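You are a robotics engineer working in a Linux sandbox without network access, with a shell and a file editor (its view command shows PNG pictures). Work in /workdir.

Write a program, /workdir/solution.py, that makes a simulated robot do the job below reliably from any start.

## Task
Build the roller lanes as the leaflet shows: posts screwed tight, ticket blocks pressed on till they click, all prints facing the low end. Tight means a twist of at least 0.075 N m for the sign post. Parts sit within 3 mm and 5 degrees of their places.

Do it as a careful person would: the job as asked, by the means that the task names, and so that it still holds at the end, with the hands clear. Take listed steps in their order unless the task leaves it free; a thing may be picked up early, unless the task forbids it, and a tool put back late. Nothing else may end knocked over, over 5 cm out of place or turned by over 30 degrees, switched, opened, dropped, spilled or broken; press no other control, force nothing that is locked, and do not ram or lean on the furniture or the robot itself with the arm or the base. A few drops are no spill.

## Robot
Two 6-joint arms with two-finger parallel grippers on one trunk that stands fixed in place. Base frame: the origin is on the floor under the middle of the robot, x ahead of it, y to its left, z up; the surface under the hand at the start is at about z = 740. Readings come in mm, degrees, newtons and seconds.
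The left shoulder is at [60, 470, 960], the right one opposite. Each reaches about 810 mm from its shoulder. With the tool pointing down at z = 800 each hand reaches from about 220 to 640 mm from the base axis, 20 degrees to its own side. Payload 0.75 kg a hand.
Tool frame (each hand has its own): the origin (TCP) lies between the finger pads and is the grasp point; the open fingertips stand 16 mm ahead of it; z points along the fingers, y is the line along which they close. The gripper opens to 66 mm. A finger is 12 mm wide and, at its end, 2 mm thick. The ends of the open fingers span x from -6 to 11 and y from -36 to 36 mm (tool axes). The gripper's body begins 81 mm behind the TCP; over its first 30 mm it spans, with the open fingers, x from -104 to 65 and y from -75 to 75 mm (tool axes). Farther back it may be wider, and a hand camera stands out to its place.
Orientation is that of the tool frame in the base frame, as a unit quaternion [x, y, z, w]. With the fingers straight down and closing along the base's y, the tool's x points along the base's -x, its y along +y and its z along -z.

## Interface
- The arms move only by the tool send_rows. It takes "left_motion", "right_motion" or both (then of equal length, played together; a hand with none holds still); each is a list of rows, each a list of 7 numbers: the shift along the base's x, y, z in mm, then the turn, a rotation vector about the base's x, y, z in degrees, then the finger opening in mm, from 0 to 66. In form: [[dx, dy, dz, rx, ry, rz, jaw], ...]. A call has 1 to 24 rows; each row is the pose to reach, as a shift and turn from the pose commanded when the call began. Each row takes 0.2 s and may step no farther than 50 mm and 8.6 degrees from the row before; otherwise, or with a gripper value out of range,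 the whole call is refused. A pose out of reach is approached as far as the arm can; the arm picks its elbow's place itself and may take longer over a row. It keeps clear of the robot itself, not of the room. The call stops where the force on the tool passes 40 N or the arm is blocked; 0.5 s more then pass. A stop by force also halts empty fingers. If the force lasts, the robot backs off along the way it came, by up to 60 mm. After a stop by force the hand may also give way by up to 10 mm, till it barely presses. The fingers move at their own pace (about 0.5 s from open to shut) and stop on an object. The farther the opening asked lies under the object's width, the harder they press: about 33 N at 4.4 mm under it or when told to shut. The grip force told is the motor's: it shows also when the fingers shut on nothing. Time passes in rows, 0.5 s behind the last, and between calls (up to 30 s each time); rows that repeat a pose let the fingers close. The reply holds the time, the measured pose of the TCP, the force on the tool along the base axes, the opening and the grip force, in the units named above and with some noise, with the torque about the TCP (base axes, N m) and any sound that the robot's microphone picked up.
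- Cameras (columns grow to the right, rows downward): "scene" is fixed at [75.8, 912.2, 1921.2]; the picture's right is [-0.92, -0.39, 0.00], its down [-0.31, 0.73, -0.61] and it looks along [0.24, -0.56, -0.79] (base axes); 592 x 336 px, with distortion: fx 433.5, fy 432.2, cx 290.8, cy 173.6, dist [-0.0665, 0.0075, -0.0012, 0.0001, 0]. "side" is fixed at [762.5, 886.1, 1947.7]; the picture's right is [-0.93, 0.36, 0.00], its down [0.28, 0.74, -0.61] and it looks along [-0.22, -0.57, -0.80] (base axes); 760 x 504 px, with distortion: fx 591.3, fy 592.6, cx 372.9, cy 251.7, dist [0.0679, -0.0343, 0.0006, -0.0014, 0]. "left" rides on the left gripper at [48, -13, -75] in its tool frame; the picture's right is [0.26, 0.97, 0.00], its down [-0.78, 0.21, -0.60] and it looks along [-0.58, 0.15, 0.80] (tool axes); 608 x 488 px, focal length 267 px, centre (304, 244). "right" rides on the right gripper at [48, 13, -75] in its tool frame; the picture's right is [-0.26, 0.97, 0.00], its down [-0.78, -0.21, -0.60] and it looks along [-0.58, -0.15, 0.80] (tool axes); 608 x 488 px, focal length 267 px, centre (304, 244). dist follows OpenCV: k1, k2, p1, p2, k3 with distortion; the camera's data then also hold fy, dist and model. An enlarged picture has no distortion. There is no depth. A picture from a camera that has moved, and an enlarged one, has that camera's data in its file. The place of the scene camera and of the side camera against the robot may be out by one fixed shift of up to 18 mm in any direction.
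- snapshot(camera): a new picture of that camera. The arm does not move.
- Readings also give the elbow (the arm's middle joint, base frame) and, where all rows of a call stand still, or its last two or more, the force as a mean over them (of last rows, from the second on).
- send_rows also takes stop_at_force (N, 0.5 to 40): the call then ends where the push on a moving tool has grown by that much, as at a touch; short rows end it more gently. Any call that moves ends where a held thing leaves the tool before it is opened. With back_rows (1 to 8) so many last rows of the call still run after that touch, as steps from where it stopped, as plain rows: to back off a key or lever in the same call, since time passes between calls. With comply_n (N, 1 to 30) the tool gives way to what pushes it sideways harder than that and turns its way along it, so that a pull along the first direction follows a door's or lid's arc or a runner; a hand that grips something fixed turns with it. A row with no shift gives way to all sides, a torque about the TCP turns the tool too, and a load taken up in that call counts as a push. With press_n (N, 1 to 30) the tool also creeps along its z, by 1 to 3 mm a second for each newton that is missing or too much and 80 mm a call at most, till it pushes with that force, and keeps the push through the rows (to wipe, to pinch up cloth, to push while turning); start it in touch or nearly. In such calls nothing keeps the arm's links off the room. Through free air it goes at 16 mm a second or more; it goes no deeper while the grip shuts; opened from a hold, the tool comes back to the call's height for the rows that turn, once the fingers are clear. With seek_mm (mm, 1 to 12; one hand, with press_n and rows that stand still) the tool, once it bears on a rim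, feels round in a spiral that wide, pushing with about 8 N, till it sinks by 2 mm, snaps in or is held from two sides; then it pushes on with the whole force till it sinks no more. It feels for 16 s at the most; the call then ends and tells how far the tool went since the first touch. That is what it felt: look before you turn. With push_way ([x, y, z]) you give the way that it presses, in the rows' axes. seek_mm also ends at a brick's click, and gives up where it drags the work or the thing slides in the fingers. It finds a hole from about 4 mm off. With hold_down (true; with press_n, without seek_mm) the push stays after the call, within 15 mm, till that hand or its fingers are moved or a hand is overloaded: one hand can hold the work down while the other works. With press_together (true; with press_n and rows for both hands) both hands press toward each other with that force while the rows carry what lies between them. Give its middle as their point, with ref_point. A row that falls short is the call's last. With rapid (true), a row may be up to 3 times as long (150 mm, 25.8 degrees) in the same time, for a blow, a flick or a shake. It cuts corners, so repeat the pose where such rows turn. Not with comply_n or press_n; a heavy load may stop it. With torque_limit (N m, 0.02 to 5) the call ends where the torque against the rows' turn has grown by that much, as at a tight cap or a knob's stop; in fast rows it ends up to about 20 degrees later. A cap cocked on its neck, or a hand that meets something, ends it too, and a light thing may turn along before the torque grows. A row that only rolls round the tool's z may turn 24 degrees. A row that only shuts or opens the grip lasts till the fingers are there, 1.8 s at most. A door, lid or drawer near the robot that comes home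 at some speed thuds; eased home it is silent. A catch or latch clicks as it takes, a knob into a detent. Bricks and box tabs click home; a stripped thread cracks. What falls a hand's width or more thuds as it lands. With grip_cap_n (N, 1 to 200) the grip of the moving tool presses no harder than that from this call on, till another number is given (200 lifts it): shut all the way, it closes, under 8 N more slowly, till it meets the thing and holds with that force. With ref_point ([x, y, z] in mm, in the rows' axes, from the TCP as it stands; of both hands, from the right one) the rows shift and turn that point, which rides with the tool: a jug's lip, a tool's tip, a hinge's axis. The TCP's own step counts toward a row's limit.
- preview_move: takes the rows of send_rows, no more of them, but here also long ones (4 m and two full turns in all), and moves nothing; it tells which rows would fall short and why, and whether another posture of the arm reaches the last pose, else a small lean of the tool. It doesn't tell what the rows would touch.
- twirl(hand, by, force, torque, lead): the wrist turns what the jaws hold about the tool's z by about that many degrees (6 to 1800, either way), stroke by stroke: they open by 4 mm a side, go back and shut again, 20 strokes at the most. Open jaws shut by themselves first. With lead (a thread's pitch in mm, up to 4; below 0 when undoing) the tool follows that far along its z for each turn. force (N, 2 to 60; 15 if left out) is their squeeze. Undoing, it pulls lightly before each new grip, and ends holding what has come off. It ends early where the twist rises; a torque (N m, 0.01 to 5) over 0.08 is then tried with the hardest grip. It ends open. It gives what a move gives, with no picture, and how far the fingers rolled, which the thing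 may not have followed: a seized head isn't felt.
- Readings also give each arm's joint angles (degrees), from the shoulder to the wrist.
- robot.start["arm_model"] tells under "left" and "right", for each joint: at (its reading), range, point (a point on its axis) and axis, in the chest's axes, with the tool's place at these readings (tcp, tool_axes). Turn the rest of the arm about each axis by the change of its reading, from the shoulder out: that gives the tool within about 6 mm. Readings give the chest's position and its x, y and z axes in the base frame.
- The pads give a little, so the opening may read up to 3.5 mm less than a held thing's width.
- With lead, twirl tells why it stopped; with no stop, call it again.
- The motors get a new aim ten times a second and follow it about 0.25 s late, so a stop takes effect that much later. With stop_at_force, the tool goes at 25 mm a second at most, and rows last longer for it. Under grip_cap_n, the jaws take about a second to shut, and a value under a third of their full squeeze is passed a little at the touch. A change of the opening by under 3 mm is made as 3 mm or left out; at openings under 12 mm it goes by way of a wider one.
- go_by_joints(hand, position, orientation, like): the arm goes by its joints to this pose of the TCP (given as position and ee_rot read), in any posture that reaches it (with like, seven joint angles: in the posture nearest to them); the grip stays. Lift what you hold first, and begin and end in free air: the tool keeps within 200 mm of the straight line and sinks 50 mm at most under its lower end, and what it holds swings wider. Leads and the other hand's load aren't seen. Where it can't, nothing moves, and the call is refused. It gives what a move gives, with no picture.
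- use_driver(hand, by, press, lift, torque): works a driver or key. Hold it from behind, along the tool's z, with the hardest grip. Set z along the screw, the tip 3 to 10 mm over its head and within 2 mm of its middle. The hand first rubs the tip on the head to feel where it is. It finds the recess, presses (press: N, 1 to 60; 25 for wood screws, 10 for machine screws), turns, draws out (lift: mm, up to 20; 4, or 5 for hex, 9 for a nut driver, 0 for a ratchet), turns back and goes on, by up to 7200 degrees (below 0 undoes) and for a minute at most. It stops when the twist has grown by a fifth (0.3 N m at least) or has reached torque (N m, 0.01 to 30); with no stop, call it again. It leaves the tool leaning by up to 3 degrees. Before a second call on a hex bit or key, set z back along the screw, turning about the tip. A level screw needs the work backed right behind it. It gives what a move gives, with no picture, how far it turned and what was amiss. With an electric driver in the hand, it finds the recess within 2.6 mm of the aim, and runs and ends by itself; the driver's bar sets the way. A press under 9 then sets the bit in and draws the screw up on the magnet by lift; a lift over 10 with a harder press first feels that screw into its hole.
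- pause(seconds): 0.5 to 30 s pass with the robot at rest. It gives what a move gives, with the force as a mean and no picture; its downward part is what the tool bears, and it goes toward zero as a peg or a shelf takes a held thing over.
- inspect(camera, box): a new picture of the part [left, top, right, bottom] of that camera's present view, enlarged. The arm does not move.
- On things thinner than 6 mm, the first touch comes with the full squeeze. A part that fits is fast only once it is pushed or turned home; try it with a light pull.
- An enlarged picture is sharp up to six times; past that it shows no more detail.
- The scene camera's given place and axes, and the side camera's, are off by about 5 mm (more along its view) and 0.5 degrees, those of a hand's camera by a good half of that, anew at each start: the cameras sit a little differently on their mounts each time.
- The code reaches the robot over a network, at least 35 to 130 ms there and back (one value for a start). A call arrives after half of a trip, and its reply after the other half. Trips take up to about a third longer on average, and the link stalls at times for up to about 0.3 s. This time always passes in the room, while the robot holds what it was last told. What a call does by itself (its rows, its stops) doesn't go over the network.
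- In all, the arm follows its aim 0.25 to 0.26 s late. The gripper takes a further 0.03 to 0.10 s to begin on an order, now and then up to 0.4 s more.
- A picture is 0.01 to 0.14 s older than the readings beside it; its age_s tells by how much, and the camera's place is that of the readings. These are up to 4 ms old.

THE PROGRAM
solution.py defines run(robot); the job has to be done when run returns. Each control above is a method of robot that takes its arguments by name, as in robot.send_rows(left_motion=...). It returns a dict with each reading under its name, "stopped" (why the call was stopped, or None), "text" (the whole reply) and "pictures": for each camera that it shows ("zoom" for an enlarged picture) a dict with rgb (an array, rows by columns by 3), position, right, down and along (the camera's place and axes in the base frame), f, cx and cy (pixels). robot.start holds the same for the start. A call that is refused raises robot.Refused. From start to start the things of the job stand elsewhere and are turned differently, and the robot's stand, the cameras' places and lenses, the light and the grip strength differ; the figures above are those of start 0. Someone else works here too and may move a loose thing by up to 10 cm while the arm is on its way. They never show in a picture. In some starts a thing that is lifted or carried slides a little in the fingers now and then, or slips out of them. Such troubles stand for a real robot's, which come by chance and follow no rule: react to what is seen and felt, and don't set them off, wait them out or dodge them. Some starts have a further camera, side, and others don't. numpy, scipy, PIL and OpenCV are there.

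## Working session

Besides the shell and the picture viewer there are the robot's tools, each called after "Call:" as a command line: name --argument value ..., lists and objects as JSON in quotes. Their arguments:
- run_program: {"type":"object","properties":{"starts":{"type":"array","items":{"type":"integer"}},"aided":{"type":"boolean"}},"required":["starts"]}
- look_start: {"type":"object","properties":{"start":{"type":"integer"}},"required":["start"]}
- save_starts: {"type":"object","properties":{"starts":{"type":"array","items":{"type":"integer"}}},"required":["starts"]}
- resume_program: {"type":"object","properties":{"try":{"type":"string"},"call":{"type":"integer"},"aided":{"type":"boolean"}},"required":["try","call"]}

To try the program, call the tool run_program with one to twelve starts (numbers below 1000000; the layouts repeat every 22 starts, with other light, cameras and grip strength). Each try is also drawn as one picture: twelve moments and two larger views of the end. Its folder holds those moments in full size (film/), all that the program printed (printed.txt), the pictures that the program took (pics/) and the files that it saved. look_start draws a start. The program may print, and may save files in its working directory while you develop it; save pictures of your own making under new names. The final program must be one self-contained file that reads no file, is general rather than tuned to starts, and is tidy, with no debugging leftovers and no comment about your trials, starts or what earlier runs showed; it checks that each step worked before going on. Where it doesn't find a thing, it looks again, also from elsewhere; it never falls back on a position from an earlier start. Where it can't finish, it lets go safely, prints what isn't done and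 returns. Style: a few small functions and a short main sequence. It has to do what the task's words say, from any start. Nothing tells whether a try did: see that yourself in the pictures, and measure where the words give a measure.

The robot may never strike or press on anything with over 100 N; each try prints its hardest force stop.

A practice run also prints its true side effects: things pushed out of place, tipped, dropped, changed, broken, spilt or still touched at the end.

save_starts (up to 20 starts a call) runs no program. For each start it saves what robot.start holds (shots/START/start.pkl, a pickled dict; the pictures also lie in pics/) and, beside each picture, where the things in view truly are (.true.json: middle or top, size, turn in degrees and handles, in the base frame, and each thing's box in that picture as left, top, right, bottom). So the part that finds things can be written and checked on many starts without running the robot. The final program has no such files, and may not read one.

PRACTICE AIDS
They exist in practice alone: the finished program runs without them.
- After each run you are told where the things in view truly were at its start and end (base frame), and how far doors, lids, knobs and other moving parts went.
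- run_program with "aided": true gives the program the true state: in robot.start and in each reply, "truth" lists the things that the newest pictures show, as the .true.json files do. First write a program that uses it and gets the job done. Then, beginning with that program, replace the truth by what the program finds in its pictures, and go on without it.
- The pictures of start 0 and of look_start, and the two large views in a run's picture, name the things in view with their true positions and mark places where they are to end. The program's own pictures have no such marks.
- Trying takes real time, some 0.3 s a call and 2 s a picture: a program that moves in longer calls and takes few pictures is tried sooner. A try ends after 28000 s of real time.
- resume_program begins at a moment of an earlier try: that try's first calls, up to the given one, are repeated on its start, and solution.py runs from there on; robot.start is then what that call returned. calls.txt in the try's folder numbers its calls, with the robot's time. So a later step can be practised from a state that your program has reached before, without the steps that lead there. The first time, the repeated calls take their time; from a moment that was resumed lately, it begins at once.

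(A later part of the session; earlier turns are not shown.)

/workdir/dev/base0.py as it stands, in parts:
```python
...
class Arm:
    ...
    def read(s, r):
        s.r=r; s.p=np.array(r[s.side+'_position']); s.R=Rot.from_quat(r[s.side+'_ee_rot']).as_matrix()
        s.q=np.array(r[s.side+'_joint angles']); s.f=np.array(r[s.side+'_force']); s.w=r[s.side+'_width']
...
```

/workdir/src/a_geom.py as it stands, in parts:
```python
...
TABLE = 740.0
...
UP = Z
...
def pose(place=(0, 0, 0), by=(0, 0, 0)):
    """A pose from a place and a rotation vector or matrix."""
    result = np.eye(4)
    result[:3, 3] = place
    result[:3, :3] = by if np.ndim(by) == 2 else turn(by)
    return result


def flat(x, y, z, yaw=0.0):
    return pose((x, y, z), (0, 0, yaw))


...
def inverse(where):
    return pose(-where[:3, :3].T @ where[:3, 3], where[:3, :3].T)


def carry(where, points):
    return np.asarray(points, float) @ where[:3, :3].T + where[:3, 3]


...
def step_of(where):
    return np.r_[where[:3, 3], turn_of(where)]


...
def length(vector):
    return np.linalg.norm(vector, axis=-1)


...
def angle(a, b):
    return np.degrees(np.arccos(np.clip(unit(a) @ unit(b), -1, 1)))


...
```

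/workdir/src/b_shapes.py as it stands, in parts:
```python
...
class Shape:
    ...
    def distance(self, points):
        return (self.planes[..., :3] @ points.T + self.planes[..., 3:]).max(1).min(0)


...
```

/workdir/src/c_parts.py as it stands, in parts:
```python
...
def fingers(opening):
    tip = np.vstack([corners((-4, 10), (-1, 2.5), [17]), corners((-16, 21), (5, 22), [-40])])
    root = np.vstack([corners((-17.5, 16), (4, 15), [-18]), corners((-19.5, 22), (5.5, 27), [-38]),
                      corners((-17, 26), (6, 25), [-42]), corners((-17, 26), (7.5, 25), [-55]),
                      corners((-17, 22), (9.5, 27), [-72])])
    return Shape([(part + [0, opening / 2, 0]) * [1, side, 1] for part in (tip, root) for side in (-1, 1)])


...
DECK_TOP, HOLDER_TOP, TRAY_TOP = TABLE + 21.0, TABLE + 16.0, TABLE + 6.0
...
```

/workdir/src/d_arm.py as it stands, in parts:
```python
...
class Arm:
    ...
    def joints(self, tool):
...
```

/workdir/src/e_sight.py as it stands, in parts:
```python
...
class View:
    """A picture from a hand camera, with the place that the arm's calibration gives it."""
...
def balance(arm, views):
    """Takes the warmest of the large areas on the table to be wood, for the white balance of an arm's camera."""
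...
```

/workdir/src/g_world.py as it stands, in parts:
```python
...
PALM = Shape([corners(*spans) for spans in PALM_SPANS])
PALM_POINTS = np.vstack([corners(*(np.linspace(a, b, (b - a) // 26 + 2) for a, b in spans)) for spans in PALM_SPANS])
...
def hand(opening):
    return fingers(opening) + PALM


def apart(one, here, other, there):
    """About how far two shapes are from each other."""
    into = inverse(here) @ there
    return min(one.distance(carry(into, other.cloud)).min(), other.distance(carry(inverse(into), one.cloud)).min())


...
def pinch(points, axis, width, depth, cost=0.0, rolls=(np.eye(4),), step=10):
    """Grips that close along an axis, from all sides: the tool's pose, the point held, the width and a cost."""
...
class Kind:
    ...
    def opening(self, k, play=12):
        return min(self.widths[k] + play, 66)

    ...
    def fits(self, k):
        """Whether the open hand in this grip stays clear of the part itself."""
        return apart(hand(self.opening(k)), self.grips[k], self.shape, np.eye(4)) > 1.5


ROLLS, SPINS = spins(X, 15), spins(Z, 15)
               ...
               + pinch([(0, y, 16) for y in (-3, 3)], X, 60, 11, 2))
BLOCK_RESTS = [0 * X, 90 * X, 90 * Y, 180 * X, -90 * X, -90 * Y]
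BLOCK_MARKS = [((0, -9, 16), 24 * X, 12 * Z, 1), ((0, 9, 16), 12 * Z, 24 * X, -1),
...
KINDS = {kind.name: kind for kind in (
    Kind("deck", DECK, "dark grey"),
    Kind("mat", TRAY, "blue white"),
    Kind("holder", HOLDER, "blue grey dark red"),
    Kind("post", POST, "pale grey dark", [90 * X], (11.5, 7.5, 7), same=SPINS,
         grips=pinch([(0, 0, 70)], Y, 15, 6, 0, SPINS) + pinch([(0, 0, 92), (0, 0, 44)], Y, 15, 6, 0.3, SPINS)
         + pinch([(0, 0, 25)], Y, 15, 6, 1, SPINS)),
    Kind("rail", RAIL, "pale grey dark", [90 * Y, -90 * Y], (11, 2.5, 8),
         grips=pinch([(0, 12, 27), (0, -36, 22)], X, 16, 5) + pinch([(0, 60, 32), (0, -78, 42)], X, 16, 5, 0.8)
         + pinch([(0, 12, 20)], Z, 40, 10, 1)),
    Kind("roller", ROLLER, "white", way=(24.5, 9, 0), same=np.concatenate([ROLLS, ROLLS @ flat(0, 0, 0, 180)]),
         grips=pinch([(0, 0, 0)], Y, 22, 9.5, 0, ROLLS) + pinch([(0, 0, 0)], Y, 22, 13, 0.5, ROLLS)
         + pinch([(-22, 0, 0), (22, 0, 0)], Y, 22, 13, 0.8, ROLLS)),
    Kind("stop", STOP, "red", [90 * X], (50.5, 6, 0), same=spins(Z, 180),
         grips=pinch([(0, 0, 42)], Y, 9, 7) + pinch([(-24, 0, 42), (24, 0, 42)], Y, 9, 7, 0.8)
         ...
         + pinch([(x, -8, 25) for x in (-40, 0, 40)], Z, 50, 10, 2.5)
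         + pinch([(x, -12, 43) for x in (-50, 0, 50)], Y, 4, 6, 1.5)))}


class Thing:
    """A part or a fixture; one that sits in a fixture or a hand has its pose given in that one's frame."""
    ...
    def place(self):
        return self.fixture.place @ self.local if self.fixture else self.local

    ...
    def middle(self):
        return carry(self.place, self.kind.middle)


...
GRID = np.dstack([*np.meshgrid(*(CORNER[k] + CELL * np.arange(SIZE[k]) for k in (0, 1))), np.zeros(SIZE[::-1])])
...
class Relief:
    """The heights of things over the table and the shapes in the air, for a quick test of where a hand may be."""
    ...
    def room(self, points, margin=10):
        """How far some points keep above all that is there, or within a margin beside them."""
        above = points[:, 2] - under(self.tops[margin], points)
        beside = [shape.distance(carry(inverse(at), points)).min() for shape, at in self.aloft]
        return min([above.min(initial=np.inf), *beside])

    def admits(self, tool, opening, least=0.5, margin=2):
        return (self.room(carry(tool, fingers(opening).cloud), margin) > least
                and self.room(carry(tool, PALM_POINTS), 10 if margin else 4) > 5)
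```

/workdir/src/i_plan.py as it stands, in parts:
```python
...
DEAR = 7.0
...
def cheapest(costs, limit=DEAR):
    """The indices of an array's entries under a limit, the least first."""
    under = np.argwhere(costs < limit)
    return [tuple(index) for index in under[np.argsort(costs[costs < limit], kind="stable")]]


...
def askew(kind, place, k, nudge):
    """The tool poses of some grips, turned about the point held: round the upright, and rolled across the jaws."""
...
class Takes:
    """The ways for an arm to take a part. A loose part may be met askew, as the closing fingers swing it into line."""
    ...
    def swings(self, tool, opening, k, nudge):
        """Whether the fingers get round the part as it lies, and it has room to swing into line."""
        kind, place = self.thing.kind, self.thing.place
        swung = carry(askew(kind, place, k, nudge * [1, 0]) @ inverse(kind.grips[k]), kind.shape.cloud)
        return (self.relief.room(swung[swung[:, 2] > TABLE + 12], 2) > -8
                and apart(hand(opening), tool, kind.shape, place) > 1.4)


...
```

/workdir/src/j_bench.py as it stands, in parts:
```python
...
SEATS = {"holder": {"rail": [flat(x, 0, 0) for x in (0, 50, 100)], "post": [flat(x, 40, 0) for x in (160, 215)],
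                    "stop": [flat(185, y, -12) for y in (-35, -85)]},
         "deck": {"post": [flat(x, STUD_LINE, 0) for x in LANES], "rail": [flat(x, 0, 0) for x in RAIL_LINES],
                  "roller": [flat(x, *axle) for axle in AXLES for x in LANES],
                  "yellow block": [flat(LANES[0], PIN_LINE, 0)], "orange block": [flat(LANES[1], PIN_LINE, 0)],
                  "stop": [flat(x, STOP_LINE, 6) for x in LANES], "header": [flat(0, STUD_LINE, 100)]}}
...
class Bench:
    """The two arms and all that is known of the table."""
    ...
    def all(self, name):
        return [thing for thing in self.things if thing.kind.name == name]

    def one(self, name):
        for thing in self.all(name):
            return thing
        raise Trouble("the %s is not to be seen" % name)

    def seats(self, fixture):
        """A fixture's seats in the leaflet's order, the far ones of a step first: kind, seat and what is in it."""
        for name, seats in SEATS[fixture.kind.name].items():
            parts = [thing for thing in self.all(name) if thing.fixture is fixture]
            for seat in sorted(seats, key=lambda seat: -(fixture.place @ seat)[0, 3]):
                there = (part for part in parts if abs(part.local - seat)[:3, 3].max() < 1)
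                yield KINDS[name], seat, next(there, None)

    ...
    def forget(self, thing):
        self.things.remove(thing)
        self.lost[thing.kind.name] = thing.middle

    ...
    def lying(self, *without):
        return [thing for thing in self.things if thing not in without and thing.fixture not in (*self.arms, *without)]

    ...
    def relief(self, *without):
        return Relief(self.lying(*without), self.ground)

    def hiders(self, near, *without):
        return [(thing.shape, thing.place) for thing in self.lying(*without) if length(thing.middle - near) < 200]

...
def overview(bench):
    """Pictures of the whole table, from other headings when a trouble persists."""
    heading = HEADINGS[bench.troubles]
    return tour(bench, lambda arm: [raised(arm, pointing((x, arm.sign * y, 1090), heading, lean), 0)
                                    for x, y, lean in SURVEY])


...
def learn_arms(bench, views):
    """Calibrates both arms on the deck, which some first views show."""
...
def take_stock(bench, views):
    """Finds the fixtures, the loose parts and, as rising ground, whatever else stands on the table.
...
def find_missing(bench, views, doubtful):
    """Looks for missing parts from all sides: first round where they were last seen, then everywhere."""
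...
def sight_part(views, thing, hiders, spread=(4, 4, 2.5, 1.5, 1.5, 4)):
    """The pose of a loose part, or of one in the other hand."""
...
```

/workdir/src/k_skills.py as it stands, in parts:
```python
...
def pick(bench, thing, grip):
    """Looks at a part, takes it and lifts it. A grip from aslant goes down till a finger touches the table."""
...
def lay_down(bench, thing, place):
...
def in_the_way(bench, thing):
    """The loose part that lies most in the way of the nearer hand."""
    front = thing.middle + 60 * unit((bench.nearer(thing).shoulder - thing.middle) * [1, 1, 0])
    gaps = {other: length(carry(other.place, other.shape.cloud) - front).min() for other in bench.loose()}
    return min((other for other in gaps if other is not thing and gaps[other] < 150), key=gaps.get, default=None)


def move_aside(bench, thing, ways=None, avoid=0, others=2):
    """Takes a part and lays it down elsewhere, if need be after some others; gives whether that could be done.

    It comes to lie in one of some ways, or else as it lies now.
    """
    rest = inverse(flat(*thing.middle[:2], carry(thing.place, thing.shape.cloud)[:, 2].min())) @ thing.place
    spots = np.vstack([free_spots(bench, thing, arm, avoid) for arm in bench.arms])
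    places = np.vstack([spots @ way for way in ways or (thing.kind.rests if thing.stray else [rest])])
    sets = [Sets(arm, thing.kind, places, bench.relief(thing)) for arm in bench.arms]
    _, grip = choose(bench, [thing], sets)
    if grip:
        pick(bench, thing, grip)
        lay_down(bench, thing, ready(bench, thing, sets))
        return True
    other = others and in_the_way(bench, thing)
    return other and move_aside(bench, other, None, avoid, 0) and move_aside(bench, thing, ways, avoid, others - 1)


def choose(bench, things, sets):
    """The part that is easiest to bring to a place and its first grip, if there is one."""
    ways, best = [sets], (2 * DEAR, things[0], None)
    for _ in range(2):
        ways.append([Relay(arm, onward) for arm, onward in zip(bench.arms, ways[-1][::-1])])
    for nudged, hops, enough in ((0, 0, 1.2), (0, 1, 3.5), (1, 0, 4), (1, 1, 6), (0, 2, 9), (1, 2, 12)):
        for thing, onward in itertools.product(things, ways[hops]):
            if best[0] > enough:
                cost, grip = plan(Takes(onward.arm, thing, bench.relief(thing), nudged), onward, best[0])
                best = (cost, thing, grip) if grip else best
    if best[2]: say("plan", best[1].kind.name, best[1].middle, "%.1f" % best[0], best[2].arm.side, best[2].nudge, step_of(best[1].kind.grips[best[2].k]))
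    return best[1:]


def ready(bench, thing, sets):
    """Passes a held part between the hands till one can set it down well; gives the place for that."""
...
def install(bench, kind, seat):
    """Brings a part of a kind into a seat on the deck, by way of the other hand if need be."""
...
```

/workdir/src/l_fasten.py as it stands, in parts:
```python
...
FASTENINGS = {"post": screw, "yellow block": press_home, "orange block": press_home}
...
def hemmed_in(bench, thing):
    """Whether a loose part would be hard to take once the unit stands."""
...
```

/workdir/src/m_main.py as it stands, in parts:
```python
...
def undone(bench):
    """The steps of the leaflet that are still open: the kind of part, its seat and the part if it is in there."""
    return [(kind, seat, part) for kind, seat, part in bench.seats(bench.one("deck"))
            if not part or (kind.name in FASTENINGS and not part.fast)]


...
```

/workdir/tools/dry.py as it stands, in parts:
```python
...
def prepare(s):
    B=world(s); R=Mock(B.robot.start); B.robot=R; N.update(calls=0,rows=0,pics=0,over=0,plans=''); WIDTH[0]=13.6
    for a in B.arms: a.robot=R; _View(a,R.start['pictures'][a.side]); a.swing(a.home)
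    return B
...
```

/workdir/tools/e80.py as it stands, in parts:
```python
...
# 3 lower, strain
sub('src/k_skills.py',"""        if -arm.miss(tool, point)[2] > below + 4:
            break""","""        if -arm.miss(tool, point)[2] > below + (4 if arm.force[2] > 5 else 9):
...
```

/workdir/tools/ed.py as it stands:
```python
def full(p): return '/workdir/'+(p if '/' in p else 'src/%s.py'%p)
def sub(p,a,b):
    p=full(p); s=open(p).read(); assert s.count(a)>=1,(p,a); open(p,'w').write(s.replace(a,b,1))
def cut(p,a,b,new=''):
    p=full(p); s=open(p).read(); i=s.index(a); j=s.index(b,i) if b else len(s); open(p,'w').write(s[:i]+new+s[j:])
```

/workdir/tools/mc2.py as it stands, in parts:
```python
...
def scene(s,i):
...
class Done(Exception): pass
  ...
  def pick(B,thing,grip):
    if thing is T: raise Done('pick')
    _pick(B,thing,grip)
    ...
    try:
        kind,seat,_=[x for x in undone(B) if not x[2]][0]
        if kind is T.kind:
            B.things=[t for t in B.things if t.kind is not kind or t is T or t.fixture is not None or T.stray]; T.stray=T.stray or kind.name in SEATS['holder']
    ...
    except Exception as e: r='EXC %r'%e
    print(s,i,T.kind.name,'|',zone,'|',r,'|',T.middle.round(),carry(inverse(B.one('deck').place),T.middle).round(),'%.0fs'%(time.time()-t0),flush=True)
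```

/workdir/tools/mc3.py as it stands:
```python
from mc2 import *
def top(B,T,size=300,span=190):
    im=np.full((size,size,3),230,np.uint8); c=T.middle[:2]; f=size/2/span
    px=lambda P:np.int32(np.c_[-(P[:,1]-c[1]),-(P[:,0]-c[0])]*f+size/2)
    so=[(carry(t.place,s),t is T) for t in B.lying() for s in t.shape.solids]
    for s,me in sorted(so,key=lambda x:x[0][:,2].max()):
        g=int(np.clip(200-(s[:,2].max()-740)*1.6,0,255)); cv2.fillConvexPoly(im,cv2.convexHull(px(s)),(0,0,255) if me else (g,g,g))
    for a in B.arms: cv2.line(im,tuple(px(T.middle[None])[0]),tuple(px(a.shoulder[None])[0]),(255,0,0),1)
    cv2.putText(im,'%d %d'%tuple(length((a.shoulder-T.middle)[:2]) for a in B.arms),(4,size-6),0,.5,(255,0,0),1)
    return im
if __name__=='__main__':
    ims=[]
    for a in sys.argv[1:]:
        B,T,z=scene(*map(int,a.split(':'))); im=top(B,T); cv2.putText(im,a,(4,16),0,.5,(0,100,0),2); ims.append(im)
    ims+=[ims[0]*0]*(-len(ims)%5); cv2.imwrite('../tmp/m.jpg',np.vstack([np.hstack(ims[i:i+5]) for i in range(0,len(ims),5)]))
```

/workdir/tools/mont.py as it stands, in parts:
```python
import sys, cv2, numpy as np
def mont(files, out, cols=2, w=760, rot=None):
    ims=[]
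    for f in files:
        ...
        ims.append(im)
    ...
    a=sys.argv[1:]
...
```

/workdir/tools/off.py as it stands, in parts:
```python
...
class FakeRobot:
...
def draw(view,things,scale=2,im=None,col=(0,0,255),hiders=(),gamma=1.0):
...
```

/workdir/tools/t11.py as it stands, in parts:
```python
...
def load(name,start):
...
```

```bash
cd /workdir/tools; python3 - <<'E'
from ed import *
sub('g_world','''         + pinch([(0, 0, 25)], Y, 15, 6, 1, SPINS)),''','''         + pinch([(0, 0, 25)], Y, 15, 6, 1, SPINS) + pinch([(0, 0, z) for z in (15, 50, 85)], Y, 15, 12, 1.5, SPINS, 15)),''')
sub('g_world','''         + pinch([(0, 12, 20)], Z, 40, 10, 1)),''','''         + sum((pinch([(0, y, top / 2)], Z, top, 10, 1 + abs(y) / 80) for y, top in RAIL_HEIGHTS), [])),''')
sub('g_world','''BLOCK_RESTS =''','''RAIL_HEIGHTS = (-86, 55.5), (-36, 35), (12, 40), (60, 45), (96, 46.5)
BLOCK_RESTS =''')
sub('g_world','''         + pinch([(-22, 0, 0), (22, 0, 0)], Y, 22, 13, 0.8, ROLLS)),''','''         + pinch([(-22, 0, 0), (22, 0, 0)], Y, 22, 13, 0.8, ROLLS)
         + pinch([(-34, 0, 0), (34, 0, 0)], Y, 22, 13, 2, ROLLS)),''')
sub('g_world','''         + pinch([(x, -12, 43) for x in (-50, 0, 50)], Y, 4, 6, 1.5)))}''','''         + pinch([(x, -12, 43) for x in (-50, 0, 50)], Y, 4, 6, 1.5)
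         + pinch([(x, 2, 7) for x in (-75, -30, 0, 30, 75)], Z, 14, 9, 2.5)))}''')
E
python3 - <<'E'
import re
s=open('/workdir/tools/mc2.py').read()
a=s.index("    try:\n        kind,seat"); b=s.index("    print(s,i,T.kind.name,'|',zone,'|',r")
s=s[:a]+'''    T.stray=T.stray or T.kind.name in SEATS['holder']
    for _ in range(2):
      try:
        if T not in B.things: B.things.append(T)
        if T.kind.name=='roller' and not T.stray: B.things=[t for t in B.things if t.kind is not T.kind or t is T or t.fixture is not None]
        kind=undone(B)[0][0]
        if kind is not T.kind:
            if T.stray or hemmed_in(B,T): move_aside(B,T)
            while (x:=undone(B)[0])[0] is not T.kind:
                p=x[2] or next((t for t in B.all(x[0].name) if t.fixture is not B.one('deck'))); p.fixture,p.local,p.fast=B.one('deck'),x[1],True
        kind,seat,_=[x for x in undone(B) if not x[2]][0]
        install(B,kind,seat); r='other'
        for t in B.all('post'): t.fast=t.fixture is B.one('deck')
      except (Done,Trouble) as e: r=str(e); break
      except Exception as e: r='EXC %r'%e; break
'''+s[b:]
s=s.replace("raise Done('pick')","raise Done('pick'+' tight'*getattr(B,'tight',0))")
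open('/workdir/tools/mc2.py','w').write(s)
E
cat > mcr.sh <<'E'
#!/bin/bash
# rerun the cases of a result file that were not plain picks
cd /workdir/tools; export OMP_NUM_THREADS=1 OPENBLAS_NUM_THREADS=1
L=($(grep -v "| pick |\|floor" $1 | grep '|' | awk '{print $1":"$2}')); A=(); B=(); for i in ${!L[@]}; do if ((i%2)); then B+=(${L[i]}); else A+=(${L[i]}); fi; done
(python3 mc2.py 0 ${A[@]} > ../tmp/a.txt 2>&1 & python3 mc2.py 0 ${B[@]} > ../tmp/b.txt 2>&1; wait); cat ../tmp/a.txt ../tmp/b.txt > $2
grep -v "| pick |" $2 | sed 's/\. */ /g; s/  */ /g; s/the .* \(is out\|lay\)/\1/' | sort -t'|' -k2,3
E
chmod +x mcr.sh; ./mcr.sh ../tmp/mc_base.txt ../tmp/mc_1.txt
```

```text
0 1 roller | on deck | is out of reach | [423 106 772 ] [-35 46 11 ] 25s
1 17 roller | on deck | is out of reach | [ 334 -202 772 ] [-49 91 11 ] 29s
11 18 yellow block | on deck | is out of reach | [398 -1 770 ] [ -55 -105 9 ] 17s
16 1 roller | on deck | is out of reach | [537 -19 772 ] [46 98 11 ] 15s
18 4 roller | on deck | is out of reach | [309 37 772 ] [ 34 104 11 ] 26s
18 9 roller | on deck | is out of reach | [362 -20 772 ] [-25 53 11 ] 29s
4 21 yellow block | on deck | is out of reach | [300 129 770 ] [ -54 -104 9 ] 11s
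5 3 roller | on deck | is out of reach | [331 59 772 ] [46 90 11 ] 28s
6 3 roller | on deck | is out of reach | [545 63 772 ] [-74 91 11 ] 24s
7 3 roller | on deck | is out of reach | [527 -14 772 ] [-39 108 11 ] 17s
10 4 stop | on deck | shove | [364 128 797 ] [-51 -83 36 ] 4s
14 11 stop | on deck | shove | [385 51 800 ] [-46 -89 38 ] 4s
14 23 stop | on deck | shove | [373 -39 797 ] [ 45 -90 36 ] 5s
19 5 stop | on deck | shove | [ 432 -172 800 ] [ 41 -64 38 ] 3s
3 5 header | on deck | shove | [577 -28 773 ] [ -7 134 12 ] 2s
4 15 roller | on deck | shove | [501 26 772 ] [55 94 11 ] 29s
11 14 roller | table deck | shove | [593 128 751 ] [139 25 -10 ] 12s
6 6 post | table deck | shove | [616 70 748 ] [-74 162 -14 ] 16s
13 4 rail | table | other | [225 -28 748 ] [ -6 -197 -13 ] 13s
14 24 header | table | shove | [ 674 -126 746 ] [ 97 220 -15 ] 2s
16 2 header | table | shove | [ 751 -343 746 ] [386 287 -15 ] 2s
6 1 header | table | shove | [ 738 -173 752 ] [178 263 -9 ] 3s
```

```bash
cd /workdir/tools; cat > t140.py <<'E'
from mc3 import *
def s20():
    B=prepare(4); d=B.one('deck'); d.local=flat(370,151,DECK_TOP,-88); B.things=[d]; B.ground=B.ground*0+TABLE; B.table=np.uint8((GRID[...,0]>220)*(GRID[...,0]<900))
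    for k,seat,_ in list(B.seats(d)):
        if k.name in('post','rail','roller'): B.things.append(Thing(k,seat,d)); B.things[-1].fast=k.name=='post'
    k=KINDS['yellow block']; T=Thing(k,d.place@flat(32,168,-21,-20)@k.rests[4],stray=True); T.examined=True; B.things.append(T)
    return B,T
if __name__=='__main__':
  for a in sys.argv[1:]:
    B,T=s20() if a=='s20' else scene(*map(int,a.split(':')))[:2]
    k=T.kind; others=[t for t in B.lying(T) if length(t.middle-T.middle)<260]; res=[]; R=B.relief(T)
    P=np.vstack([carry(t.place,t.shape.cloud) for t in others]); P=P[(length(P-T.middle)<200)&(P[:,2]>T.middle[2]-5)]
    for arm in B.arms:
        tk=Takes(arm,T,R,True)
        for n,g in cheapest(tk.costs,10):
            tool=askew(k,T.place,g,tk.nudges[n]); o=k.opening(g,5+round(.6*abs(tk.nudges[n][0])+.4*abs(tk.nudges[n][1])*(k.name!='roller')))
            if R.room(carry(tool,fingers(o).cloud),0)<-25 or carry(tool,PALM_POINTS)[:,2].min()<TABLE+3 or carry(tool,fingers(o).cloud)[:,2].min()<carry(T.place,k.shape.cloud)[:,2].min()-3: continue
            Q=carry(inverse(tool),P); f,p=fingers(o).distance(Q).min(),PALM.distance(Q).min()
            if min(f,p)>-2 and k.fits(g) and apart(hand(o),tool,k.shape,T.place)>1: res.append((min(f+2,p),f,p,tk.costs[n,g],arm.side,tk.nudges[n],k.points[g],k.widths[g],angle(tool[:3,2],-UP),not n or tk.swings(tool,o,g,tk.nudges[n])))
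    print(a,T.middle,len(res))
    for r in sorted(res,key=lambda r:-r[0])[:2]: print('    f %.1f p %.1f cost %.1f'%r[1:4],*r[4:8],'%.0f'%r[8],r[9])
E
export OMP_NUM_THREADS=1 OPENBLAS_NUM_THREADS=1; (timeout 550 python3 t140.py s20 0:1 1:17 11:18 16:1 18:4 18:9 4:21 10:4 14:11 > ../tmp/a.txt 2>&1 & timeout 550 python3 t140.py 5:3 6:3 7:3 4:15 11:14 6:6 3:5 14:24 13:4 > ../tmp/b.txt 2>&1; wait); cat ../tmp/a.txt ../tmp/b.txt
```

```text
s20 [539.01 124.88 749.  ] 45
    f 4.3 p 5.6 cost 3.9 left [15 -8] [-18  -4  16] 32 13 True
    f 3.8 p 4.9 cost 3.6 left [15 -8] [-18   0  16] 32 13 True
0:1 [422.96 106.2  772.  ] 450
    f 4.5 p 9.9 cost 3.0 left [ 0 44] [0 0 0] 22 14 False
    f 4.2 p 18.8 cost 2.6 left [ 0 32] [0 0 0] 22 20 False
1:17 [ 333.83 -201.95  772.  ] 51
    f 2.5 p 3.9 cost 1.1 right [0 8] [0 0 0] 22 13 False
    f 3.4 p 3.6 cost 1.1 right [ 0 -8] [0 0 0] 22 12 False
11:18 [398.4   -1.12 770.  ] 802
    f 6.4 p 20.2 cost 1.8 left [0 0] [24 -3 16] 32 10 True
    f 6.4 p 20.2 cost 1.7 right [0 0] [24 -3 16] 32 10 True
16:1 [536.78 -19.05 772.  ] 93
    f 4.3 p 6.6 cost 2.6 right [ 0 -8] [0 0 0] 22 29 False
    f 4.7 p 6.2 cost 5.3 right [-30  54] [22  0  0] 22 24 False
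18:4 [308.62  36.87 772.  ] 61
    f 2.1 p 5.7 cost 2.3 left [  0 -20] [-22   0   0] 22 21 True
    f 1.6 p 8.6 cost 1.7 left [0 8] [-22   0   0] 22 21 True
18:9 [362.22 -20.12 772.  ] 32
    f 2.5 p 13.8 cost 2.9 right [0 8] [34  0  0] 22 23 True
    f 2.4 p 14.9 cost 2.9 right [ 0 -8] [34  0  0] 22 22 True
4:21 [299.85 129.11 770.  ] 640
    f 5.6 p 14.5 cost 2.1 left [-15   8] [18  4 16] 32 21 False
    f 5.6 p 14.5 cost 3.6 right [-15   8] [18  4 16] 32 21 False
10:4 [363.54 127.81 797.4 ] 19
    f 2.1 p 33.7 cost 1.5 left [0 0] [30  0 30] 60 20 True
    f 2.0 p 15.7 cost 2.2 left [0 0] [30  0 30] 60 30 True
14:11 [384.53  51.38 799.5 ] 14
    f 0.8 p 65.2 cost 2.4 left [0 0] [30  0 30] 60 40 True
    f -0.0 p 65.2 cost 3.6 left [0 0] [30  0 30] 60 40 True
5:3 [331.33  58.97 772.  ] 64
    f 1.5 p 7.1 cost 1.4 left [ 0 -8] [0 0 0] 22 21 False
    f 1.0 p 7.6 cost 2.0 left [ 0 20] [0 0 0] 22 22 False
6:3 [544.98  63.32 772.  ] 112
    f 8.5 p 11.2 cost 4.1 left [-45   0] [-22   0   0] 22 25 False
    f 8.5 p 10.2 cost 5.0 left [-45 -44] [-22   0   0] 22 24 False
7:3 [527.29 -14.36 772.  ] 166
    f 4.6 p 7.4 cost 5.3 right [-15 -44] [34  0  0] 22 29 False
    f 4.5 p 6.7 cost 3.7 right [-15   0] [34  0  0] 22 30 False
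4:15 [500.79  25.53 772.  ] 347
    f 11.1 p 9.0 cost 4.6 left [-30  54] [-22   0   0] 22 24 False
    f 7.5 p 9.0 cost 4.8 left [-30 -54] [-22   0   0] 22 24 False
11:14 [592.61 127.77 751.  ] 0
6:6 [615.57  69.71 747.5 ] 18
    f -0.3 p 10.1 cost 5.6 left [ 30 -32] [ 0  0 50] 15 45 True
    f -0.5 p 5.8 cost 5.7 left [45 32] [ 0  0 85] 15 30 True
3:5 [577.35 -28.4  773.  ] 9
    f 4.8 p 10.0 cost 5.0 right [ 0 -8] [75  2  7] 14 41 False
    f 4.2 p 25.7 cost 6.0 right [0 8] [75  2  7] 14 60 False
14:24 [ 674.27 -126.38  746.46] 0
13:4 [225.31 -27.7  748.  ] 0
```

Call:
save_starts --starts '[20,21]'

```text
shots/20: start.pkl, pics/000_scene.true.json, pics/000_right.true.json, pics/000_left.true.json, pics/000_side.true.json
shots/21: start.pkl, pics/000_scene.true.json, pics/000_right.true.json, pics/000_left.true.json, pics/000_side.true.json
```

```bash
cd /workdir; grep -n "class Shape" -A52 src/b_shapes.py; grep -n "class View" -A38 src/e_sight.py; cat runs/049_start20/pics/1191_zoom.json | tr -d ' \n' | cut -c1-500; echo; python3 tools/pp.py 49:20 0 | cut -c1-260; sed -n 108,171p src/h_find.py
```

```text
5:class Shape:
6-    """Convex solids that hide and block, and the edges that a camera sees on them.
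7-
8-    An edge is two ends and two face normals; with normals it shows only as an outline.
9-    """
10-
11-    def __init__(self, solids=(), edges=()):
12-        self.solids, self.edges = [np.array(s, float) for s in solids], np.reshape(edges, (-1, 4, 3))
13-
14-    def __add__(self, other):
15-        return Shape(self.solids + other.solids, np.vstack([self.edges, other.edges]))
16-
17-    def at(self, where):
18-        edges = self.edges @ where[:3, :3].T
19-        edges[:, :2] += where[:3, 3]
20-        return Shape([carry(where, s) for s in self.solids], edges)
21-
22-    @cached_property
23-    def planes(self):
24-        faces = [np.unique(ConvexHull(s).equations.round(3), axis=0) for s in self.solids]
25-        planes = np.tile([0, 0, 0, -1e3], (len(faces), max(map(len, faces)), 1))
26-        for row, face in zip(planes, faces):
27-            row[:len(face)] = face
28-        return planes
29-
30-    @cached_property
31-    def cloud(self):
32-        """Points along the ridges of the solids."""
33-        points = []
34-        for solid in self.solids:
35-            hull = ConvexHull(solid)
36-            for face, others in enumerate(hull.neighbors):
37-                for other in others[others > face]:
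38-                    if hull.equations[face, :3] @ hull.equations[other, :3] < 0.999:
39-                        a, b = solid[np.intersect1d(hull.simplices[face], hull.simplices[other])]
40-                        points += list(np.linspace(a, b, int(length(b - a) / 7) + 2))
41-        return np.unique(np.round(points, 2), axis=0)
42-
43-    def hides(self, eye, points):
44-        height = (self.planes[..., :3] @ eye + self.planes[..., 3])[..., None]
45-        slope = self.planes[..., :3] @ (points - eye).T
46-        share = -height / np.where(abs(slope) < 1e-9, 1e-9, slope)
47-        enter = np.where(slope <= -1e-9, share, 0).max(1).clip(0)
48-        leave = np.where(slope > -1e-9, share, 1).min(1).clip(None, 1)
49-        return ((leave - enter) * length(points - eye) > 0.7).any(0)
50-
51-    def distance(self, points):
52-        return (self.planes[..., :3] @ points.T + self.planes[..., 3:]).max(1).min(0)
53-
54-
55-def lines(pairs):
56-    return Shape(edges=[(a, b, (0, 0, 0), (0, 0, 0)) for a, b in pairs])
57-
5:class View:
6-    """A picture from a hand camera, with the place that the arm's calibration gives it."""
7-
8-    def __init__(self, arm, picture):
9-        self.arm, self.read, self.width, self.rgb = arm, arm.read, arm.width, picture["rgb"]
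10-        self.focal, self.centre = picture["f"], np.array([picture["cx"], picture["cy"]]) - 0.5
11-        self.size = np.array(self.rgb.shape[1::-1])
12-        axes = Rotation.from_matrix(np.column_stack([picture[k] for k in ("right", "down", "along")]))
13-        arm.mounts.append(step_of(inverse(arm.forward(arm.read)) @ pose(picture["position"], axes.as_matrix())))
14-        self.blind = fingers(self.width)
15-        self.smooth = cv2.GaussianBlur(self.rgb.astype(np.float32), (0, 0), 0.8)
16-
17-    @property
18-    def tool(self):
19-        return self.arm.forward(self.read + self.arm.offsets)
20-
21-    @property
22-    def camera(self):
23-        return self.tool @ self.arm.lens
24-
25-    def pixels(self, points):
26-        """Where points given in the camera's frame show."""
27-        return points[..., :2] / np.maximum(points[..., 2:], 1.0) * self.focal + self.centre
28-
29-    def cover(self, shape, where):
30-        """The pixels that a shape covers, from its pose in the camera's frame."""
31-        mask = np.zeros(self.size[::-1], np.uint8)
32-        for solid in shape.solids:
33-            cv2.fillConvexPoly(mask, cv2.convexHull(self.pixels(carry(where, solid)).astype(np.int32)), 1)
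34-        return mask
35-
36-    @cached_property
37-    def clear(self):
38-        """The pixels that the fingers, and what they hold, leave free."""
39-        mask = self.cover(self.blind, inverse(self.arm.lens))
40-        mask[[0, -1]] = mask[:, [0, -1]] = 1
41-        return cv2.dilate(mask, np.ones((7, 7), np.uint8)) == 0
42-
43-    def behind(self, load):
{"position":[574.0,226.6,953.1],"right":[0.6444,-0.7171,0.2654],"down":[-0.6251,-0.2943,0.7229],"along":[-0.4404,-0.6318,-0.6379],"f":903.4,"cx":305.7,"cy":528.7,"age_s":0.031}

000_scene 000l 000r 000_side 001l 003r 008l 011l 013l 016l 018l 020l 024r 027r 029r 031r 034r 036r 042l 045l 047l 050l 052l 055l 057l 059l 062l 064l 070r 072r 075r 077r 080r 082r 084r 087r 089r 091r 096l 108l 121l 123l 126l 128l 130l 132l 136r 138r 140r 142r 1
def locate(views, kind, shape, count, free, ground, hiders):
    """Scores and places for so many things of a kind on the free cells of the table, or for as many as show."""
    outlines, places = [carry(rest, kind.painted.cloud) for rest in kind.rests[:3]], []
    masks = [mosaic(views, kind.colours, TABLE + np.clip(14, top / 2, top)) for top in np.max(outlines, 1)[:, 2]]
    for _ in range(count + 3):
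        found = []
        for rest, points, mask in zip(kind.rests, outlines, masks):
            cover, where = best_cover(mask * free, points)
            covered = filled(cells(carry(where, points)))
            for flip in (0, 180) if cover > 0.3 else ():
                base = where @ flat(0, 0, np.average(ground.clip(0, TRAY_TOP), weights=covered), flip)
                share, place = consensus(views, kind, shape, base, rest, hiders)
                found.append((share + 0.2 * cover - kind.unusual * (rest is not kind.rests[0]), place, covered))
        if not found or sum(score > SURE for score, _ in places) == count:
            break
        score, place, covered = max(found, key=lambda f: f[0])
        free = free * (1 - grown(covered, 2))
        places.append((score, place))
    say("  locate", kind.name, np.array([score for score, _ in places]))
    return [(score, place) for score, place in sorted(places, key=lambda p: -p[0])[:count] if score > LIKELY]


def unexplained(view, colour, things, free):
    """What speaks for a stray part at each pixel over the free cells: colour and edges that no known part explains."""
    into, ends = inverse(view.camera), GRID[::50, ::50].reshape(-1, 3) + TABLE * UP
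    ends = ends[carry(into, ends)[:, 2] > 50]
    warp = cv2.findHomography(np.float32(cells(ends)), view.pixels(carry(into, ends)))[0]
    seen = view.clear * cv2.warpPerspective(np.float32(free), warp, tuple(view.size))
    parts = sum(view.cover(thing.shape, into @ thing.place) for thing in things if thing.kind.entry)
    known = cv2.dilate(np.uint8(parts), np.ones((5, 5))) > 0
    coloured = cv2.dilate(cv2.erode(np.uint8(view.colours[colour]), np.ones((3, 3))), np.ones((7, 7)))
    return np.float32([seen * np.where(known, 0.2 * coloured, 1.3 * coloured - 0.3),
                       seen * np.where(known, 0.3, 1) * length(view.slopes)]).transpose(1, 2, 0)


def twins(kind, place):
    """The poses that give a part much the same outline: slid along and rolled round its length, and end for end."""
    sizes = np.ptp(kind.shape.cloud, axis=0)
    across, _, along = np.eye(3)[np.argsort(sizes)]
    slides = [pose(share * sizes * along) for share in (-0.2, 0, 0.2)]
    return np.array([place @ a @ b @ c for a, b, c in itertools.product(slides, spins(along, 45), spins(across, 180))])


def breed(views, signs, kind, tops, spots, turns, spreads, edges):
    """Evolves lines of poses of a part that rests on some tops; gives the best of each line and how well it shows."""
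    points = CHANCE.choice(kind.shape.cloud, 70)
    weights = np.c_[kind.painted.distance(points) < 0.1, np.full(len(points), edges)] / len(points)
    for spread in spreads:
        cloud = (points - kind.pivot) @ turns.swapaxes(-1, -2) + spots[..., None, :]
        gap = (cloud[..., 2] - under(tops, cloud)).min(-1)
        fall = (gap - gap.clip(0, 14))[..., None] * UP
        cloud, spots = cloud - fall[..., None, :], spots - fall
        blurred = [cv2.GaussianBlur(sign, (0, 0), spread / 2) for sign in signs]
        shown = sum(view.pick(sign, view.pixels(carry(inverse(view.camera), cloud)))
                    for view, sign in zip(views, blurred))
        scores = (shown * weights).sum((-2, -1)) * np.exp(-((spots[..., 2] - under(tops, spots)) / 130) ** 2)
        best = np.arange(len(scores))[:, None], np.argsort(-scores)[:, np.arange(250) % min(scores.shape[1], 25)]
        spots, turns = spots[best], turns[best]
        found = sorted(zip(scores.max(1), map(pose, spots[:, 0], turns[:, 0])), key=lambda find: -find[0])
        noise = CHANCE.normal(0, spread, (2, *spots.shape)) * CHANCE.uniform(size=(*spots.shape[:2], 1))
        spots, turns = spots + noise[0], turn(1.5 * noise[1].reshape(-1, 3)).reshape(turns.shape) @ turns
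    return found
```

```bash
cd /workdir/tools; cat > rep.py <<'E'
"""replay the pictures of a run offline"""
from off import *
import off,os
G=off.__dict__
class Replay:
    def __init__(s,run,start):
        s.B=Bench(FakeRobot(start)); s.dir='/workdir/runs/%03d_start%d/pics/'%(run,start)
        s.files={int(f.split('_')[0]):f[:-4] for f in os.listdir(s.dir) if f.endswith('.png') and not f.startswith('000')}; s.order=sorted(s.files); s.at=2
        for a in s.B.arms: View(a,a.robot.start['pictures'][a.side]); a.mounts*=12
        G['tour']=lambda B,poses:[s.next() for a in B.arms for _ in poses(a)]
    def view(s,n,side=None,width=66):
        p=json.load(open(s.dir+s.files[n]+'.json')); p['rgb']=cv2.imread(s.dir+s.files[n]+'.png')[...,::-1].copy()
        a=s.B.arms[(side or s.files[n].split('_')[1])=='right']; m=a.mounts[0]
        cam=pose(p['position'],Rotation.from_matrix(np.column_stack([p[k] for k in('right','down','along')])).as_matrix())
        a.read=a.joints(cam@inverse(pose(m[:3],m[3:]))); a.width=width; return View(a,p)
    def next(s): s.at+=1; return s.view(s.order[s.at-1])
    def seek(s,n): s.at=s.order.index(n)
    def begin(s):
        B=s.B; v=overview(B)
        for a in B.arms: balance(a,v)
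        learn_arms(B,v); take_stock(B,v)
    def fill(s,*names):
        B=s.B; d=B.one('deck')
        for k,seat,there in list(B.seats(d)):
            if k.name in names and not there: p=next(t for t in B.all(k.name) if t.fixture is not d); p.fixture,p.local,p.fast=d,seat,k.name in FASTENINGS
E
cat > t141.py <<'E'
from rep import *
R=Replay(49,20); R.begin(); R.fill('post','rail','roller'); B=R.B; G['say']=print
B.forget(B.one('yellow block')); B.lost['yellow block']=np.array([540,150,900.])
for tr,n,z in ((1,1018,1071),(2,1078,1132),(3,1139,1191),(4,1199,1251)):
    B.troubles=tr; R.seek(n); v=overview(B)
    for a in B.arms: balance(a,v)
    G['say']=lambda *a:print(*a) if 'yellow' in str(a) or 'tint' in a[0] else 0
    find_missing(B,v,take_stock(B,v)); T=B.one('yellow block'); print(tr,T.middle,step_of(T.place),T.stray)
    v=R.view(z,'left'); cv2.imwrite('../tmp/z%d.jpg'%tr,draw(v,[(T.shape,T.place)],1))
    try: sight_part([v],T,B.hiders(T.middle,T))
    except Trouble as e: print(e)
cv2.imwrite('../tmp/m.jpg',cv2.resize(np.hstack([cv2.resize(cv2.imread('../tmp/z%d.jpg'%k),(600,600)) for k in range(1,5)]),None,fx=.55,fy=.55))
E
time python3 t141.py
```

```text
  locate yellow block [0.91]
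    tint 0.62 0.00 0.03
    tint 0.84 1.00 0.00
  hunt yellow block 8.95 [536.42 128.07 758.56]
    tint 0.84 1.00 0.00
  hunt yellow block 0.87 [520.3  119.24 786.59]
    tint 0.64 0.89 0.00
  stray yellow block 0.84 [537.8  130.04 749.49] [0.32 0.84 0.84 0.64]
1 [538.05 127.72 749.11] [553.38 123.14 749.14  60.61 -81.45 -81.28] False
  part yellow block 0.74 125 [-3.18  2.06 -3.44  1.39  0.05  1.41]
  locate yellow block [0.86 0.61]
    tint 0.61 0.00 0.03
    tint 0.79 1.00 0.00
  hunt yellow block 9.46 [536.32 127.05 760.64]
    tint 0.85 1.00 0.00
  hunt yellow block 1.16 [526.76 125.99 778.71]
    tint 0.68 1.00 0.00
  stray yellow block 0.85 [537.28 130.57 750.57] [0.31 0.79 0.85 0.68]
2 [536.6  133.79 749.14] [521.18 138.03 749.14  75.9   57.78  57.86] False
  part yellow block 0.71 107 [-3.07  7.92 -0.31  1.5  -0.19  0.58]
  locate yellow block [0.93]
    tint 0.42 0.00 0.05
    tint 0.67 0.83 0.00
  hunt yellow block 6.73 [530.35 137.13 772.39]
    tint 0.78 1.00 0.00
  hunt yellow block 1.82 [525.   111.98 772.09]
    tint 0.62 0.00 0.00
  stray yellow block 0.78 [532.08 143.74 768.89] [0.07 0.67 0.78 0.32]
3 [532.08 143.74 768.89] [ 529.05  128.09  767.53  -55.28  -89.1  -106.72] True
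  part yellow block 0.29 65 [-10.19   0.46  -1.29   0.44   2.03  -4.85]
the yellow block is not where it was
  locate yellow block [0.93]
    tint 0.55 0.00 0.03
    tint 0.75 0.86 0.00
  hunt yellow block 6.67 [533.65 137.74 772.76]
    tint 0.71 0.98 0.00
  hunt yellow block 0.99 [527.77 110.1  779.62]
    tint 0.68 0.27 0.00
  stray yellow block 0.75 [532.31 131.01 748.73] [0.25 0.75 0.71 0.65]
4 [532.31 131.01 748.73] [516.83 134.88 747.61  72.2   56.2   60.51] True
  part yellow block 0.84 211 [-0.25 -5.77 -1.29  2.97  0.12 -1.09]
real	4m4.982s
user	3m55.317s
sys	0m9.880s
```

View /workdir/tmp/m.jpg

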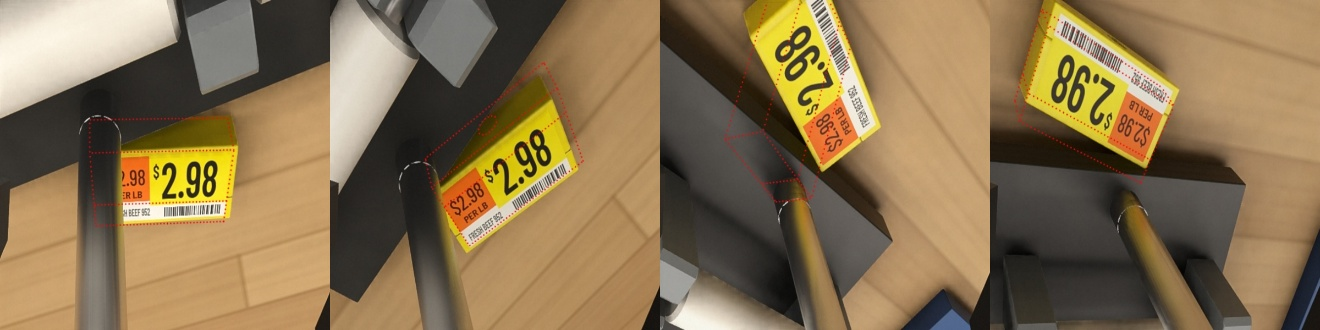

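```bash
cd /workdir/tools; python3 - <<'E'
from ed import *
# exact relief
sub('g_world','''                and self.room(carry(tool, PALM_POINTS), 10 if margin else 4) > 5)
''','''                and self.room(carry(tool, PALM_POINTS), 10 if margin else 4) > 5)


class Nook(Relief):
    """The true shapes round a part, for a slow test that finds room for the hand where a small gap has to do."""

    def __init__(self, things, ground, part, gap):
        near = [thing for thing in things if apart(thing.shape, thing.place, part.shape, part.place) < 200]
        super().__init__([], ground, [(thing.shape, thing.place) for thing in near])
        ridges = np.vstack([1e4 * UP, *(carry(thing.place, thing.shape.cloud) for thing in near)])
        self.ridges = ridges[(ridges[:, 2] > part.middle[2] - 5) & (length((ridges - part.middle)[:, :2]) < 1e3)]
        self.rough, self.gap = Relief(things, ground), gap

    def admits(self, tool, opening, least=0.5, margin=0):
        tips = carry(tool, fingers(opening).cloud)
        return (self.rough.room(tips, 0) > -25 and self.rough.room(carry(tool, PALM_POINTS), 0) > 0
                and PALM.distance(ridges := carry(inverse(tool), self.ridges)).min() > self.gap + 2.5
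                and fingers(opening).distance(ridges).min() > self.gap and self.room(tips, 0) > least)
''')
sub('g_world','''        ridges = np.vstack([1e4 * UP, *(carry(thing.place, thing.shape.cloud) for thing in near)])
        self.ridges = ridges[(ridges[:, 2] > part.middle[2] - 5) & (length((ridges - part.middle)[:, :2]) < 1e3)]
''','''        ridges = np.vstack([carry(thing.place, thing.shape.cloud) for thing in things])
        self.ridges = ridges[(ridges[:, 2] > part.middle[2] - 5) & (length(ridges - part.middle) < 260)]
''')
sub('g_world','''PALM.distance(ridges := carry(inverse(tool), self.ridges)).min() >''','''PALM.distance(ridges := carry(inverse(tool), self.ridges)).min(initial=99) >''')
sub('g_world','''fingers(opening).distance(ridges).min() >''','''fingers(opening).distance(ridges).min(initial=99) >''')
sub('k_skills','''def choose(bench, things, sets):
    """The part that is easiest to bring to a place and its first grip, if there is one."""
    ways, best = [sets], (2 * DEAR, things[0], None)
''','''def choose(bench, things, sets, gap=None):
    """The part that is easiest to bring to a place and its first grip, if there is one with ample room or this gap."""
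    ways, best = [sets], (2 * DEAR, things[0], None)
    reliefs = {thing: Nook(bench.lying(thing), bench.ground, thing, gap) if gap else bench.relief(thing)
               for thing in things}
''')
sub('k_skills','''Takes(onward.arm, thing, bench.relief(thing), nudged)''','''Takes(onward.arm, thing, reliefs[thing], nudged)''')
cut('k_skills','''    _, grip = choose(bench, [thing], sets)
    if grip:''','''def choose(''','''    _, grip = choose(bench, [thing], sets)
    if not grip and others and (other := in_the_way(bench, thing)) and move_aside(bench, other, None, avoid, 0):
        return move_aside(bench, thing, ways, avoid, others - 1)
    for gap in (3.5, 1) if ways or thing.stray else ():
        grip = grip or choose(bench, [thing], sets, gap)[1]
    if grip:
        pick(bench, thing, grip)
        lay_down(bench, thing, ready(bench, thing, sets))
    return bool(grip)


''')
E
sed -n '/^def move_aside/,/^def ready/p' ../src/k_skills.py; cat ed.py; grep -l stray t*.py | tr '\n' ' '
```

```text
def move_aside(bench, thing, ways=None, avoid=0, others=2):
    """Takes a part and lays it down elsewhere, if need be after some others; gives whether that could be done.

    It comes to lie in one of some ways, or else as it lies now.
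    """
    rest = inverse(flat(*thing.middle[:2], carry(thing.place, thing.shape.cloud)[:, 2].min())) @ thing.place
    spots = np.vstack([free_spots(bench, thing, arm, avoid) for arm in bench.arms])
    places = np.vstack([spots @ way for way in ways or (thing.kind.rests if thing.stray else [rest])])
    sets = [Sets(arm, thing.kind, places, bench.relief(thing)) for arm in bench.arms]
    _, grip = choose(bench, [thing], sets)
    if not grip and others and (other := in_the_way(bench, thing)) and move_aside(bench, other, None, avoid, 0):
        return move_aside(bench, thing, ways, avoid, others - 1)
    for gap in (3.5, 1) if ways or thing.stray else ():
        grip = grip or choose(bench, [thing], sets, gap)[1]
    if grip:
        pick(bench, thing, grip)
        lay_down(bench, thing, ready(bench, thing, sets))
    return bool(grip)


def choose(bench, things, sets, gap=None):
    """The part that is easiest to bring to a place and its first grip, if there is one with ample room or this gap."""
    ways, best = [sets], (2 * DEAR, things[0], None)
    reliefs = {thing: Nook(bench.lying(thing), bench.ground, thing, gap) if gap else bench.relief(thing)
               for thing in things}
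    for _ in range(2):
        ways.append([Relay(arm, onward) for arm, onward in zip(bench.arms, ways[-1][::-1])])
    for nudged, hops, enough in ((0, 0, 1.2), (0, 1, 3.5), (1, 0, 4), (1, 1, 6), (0, 2, 9), (1, 2, 12)):
        for thing, onward in itertools.product(things, ways[hops]):
            if best[0] > enough:
                cost, grip = plan(Takes(onward.arm, thing, reliefs[thing], nudged), onward, best[0])
                best = (cost, thing, grip) if grip else best
    if best[2]: say("plan", best[1].kind.name, best[1].middle, "%.1f" % best[0], best[2].arm.side, best[2].nudge, step_of(best[1].kind.grips[best[2].k]))
    return best[1:]


def ready(bench, thing, sets):
def full(p): return '/workdir/'+(p if '/' in p else 'src/%s.py'%p)
def sub(p,a,b):
    p=full(p); s=open(p).read(); assert s.count(a)>=1,(p,a); open(p,'w').write(s.replace(a,b,1))
def cut(p,a,b,new=''):
    p=full(p); s=open(p).read(); i=s.index(a); j=s.index(b,i) if b else len(s); open(p,'w').write(s[:i]+new+s[j:])
t105.py t106.py t133.py t136.py t140.py t141.py t58.py t65.py t66.py t74.py 
```

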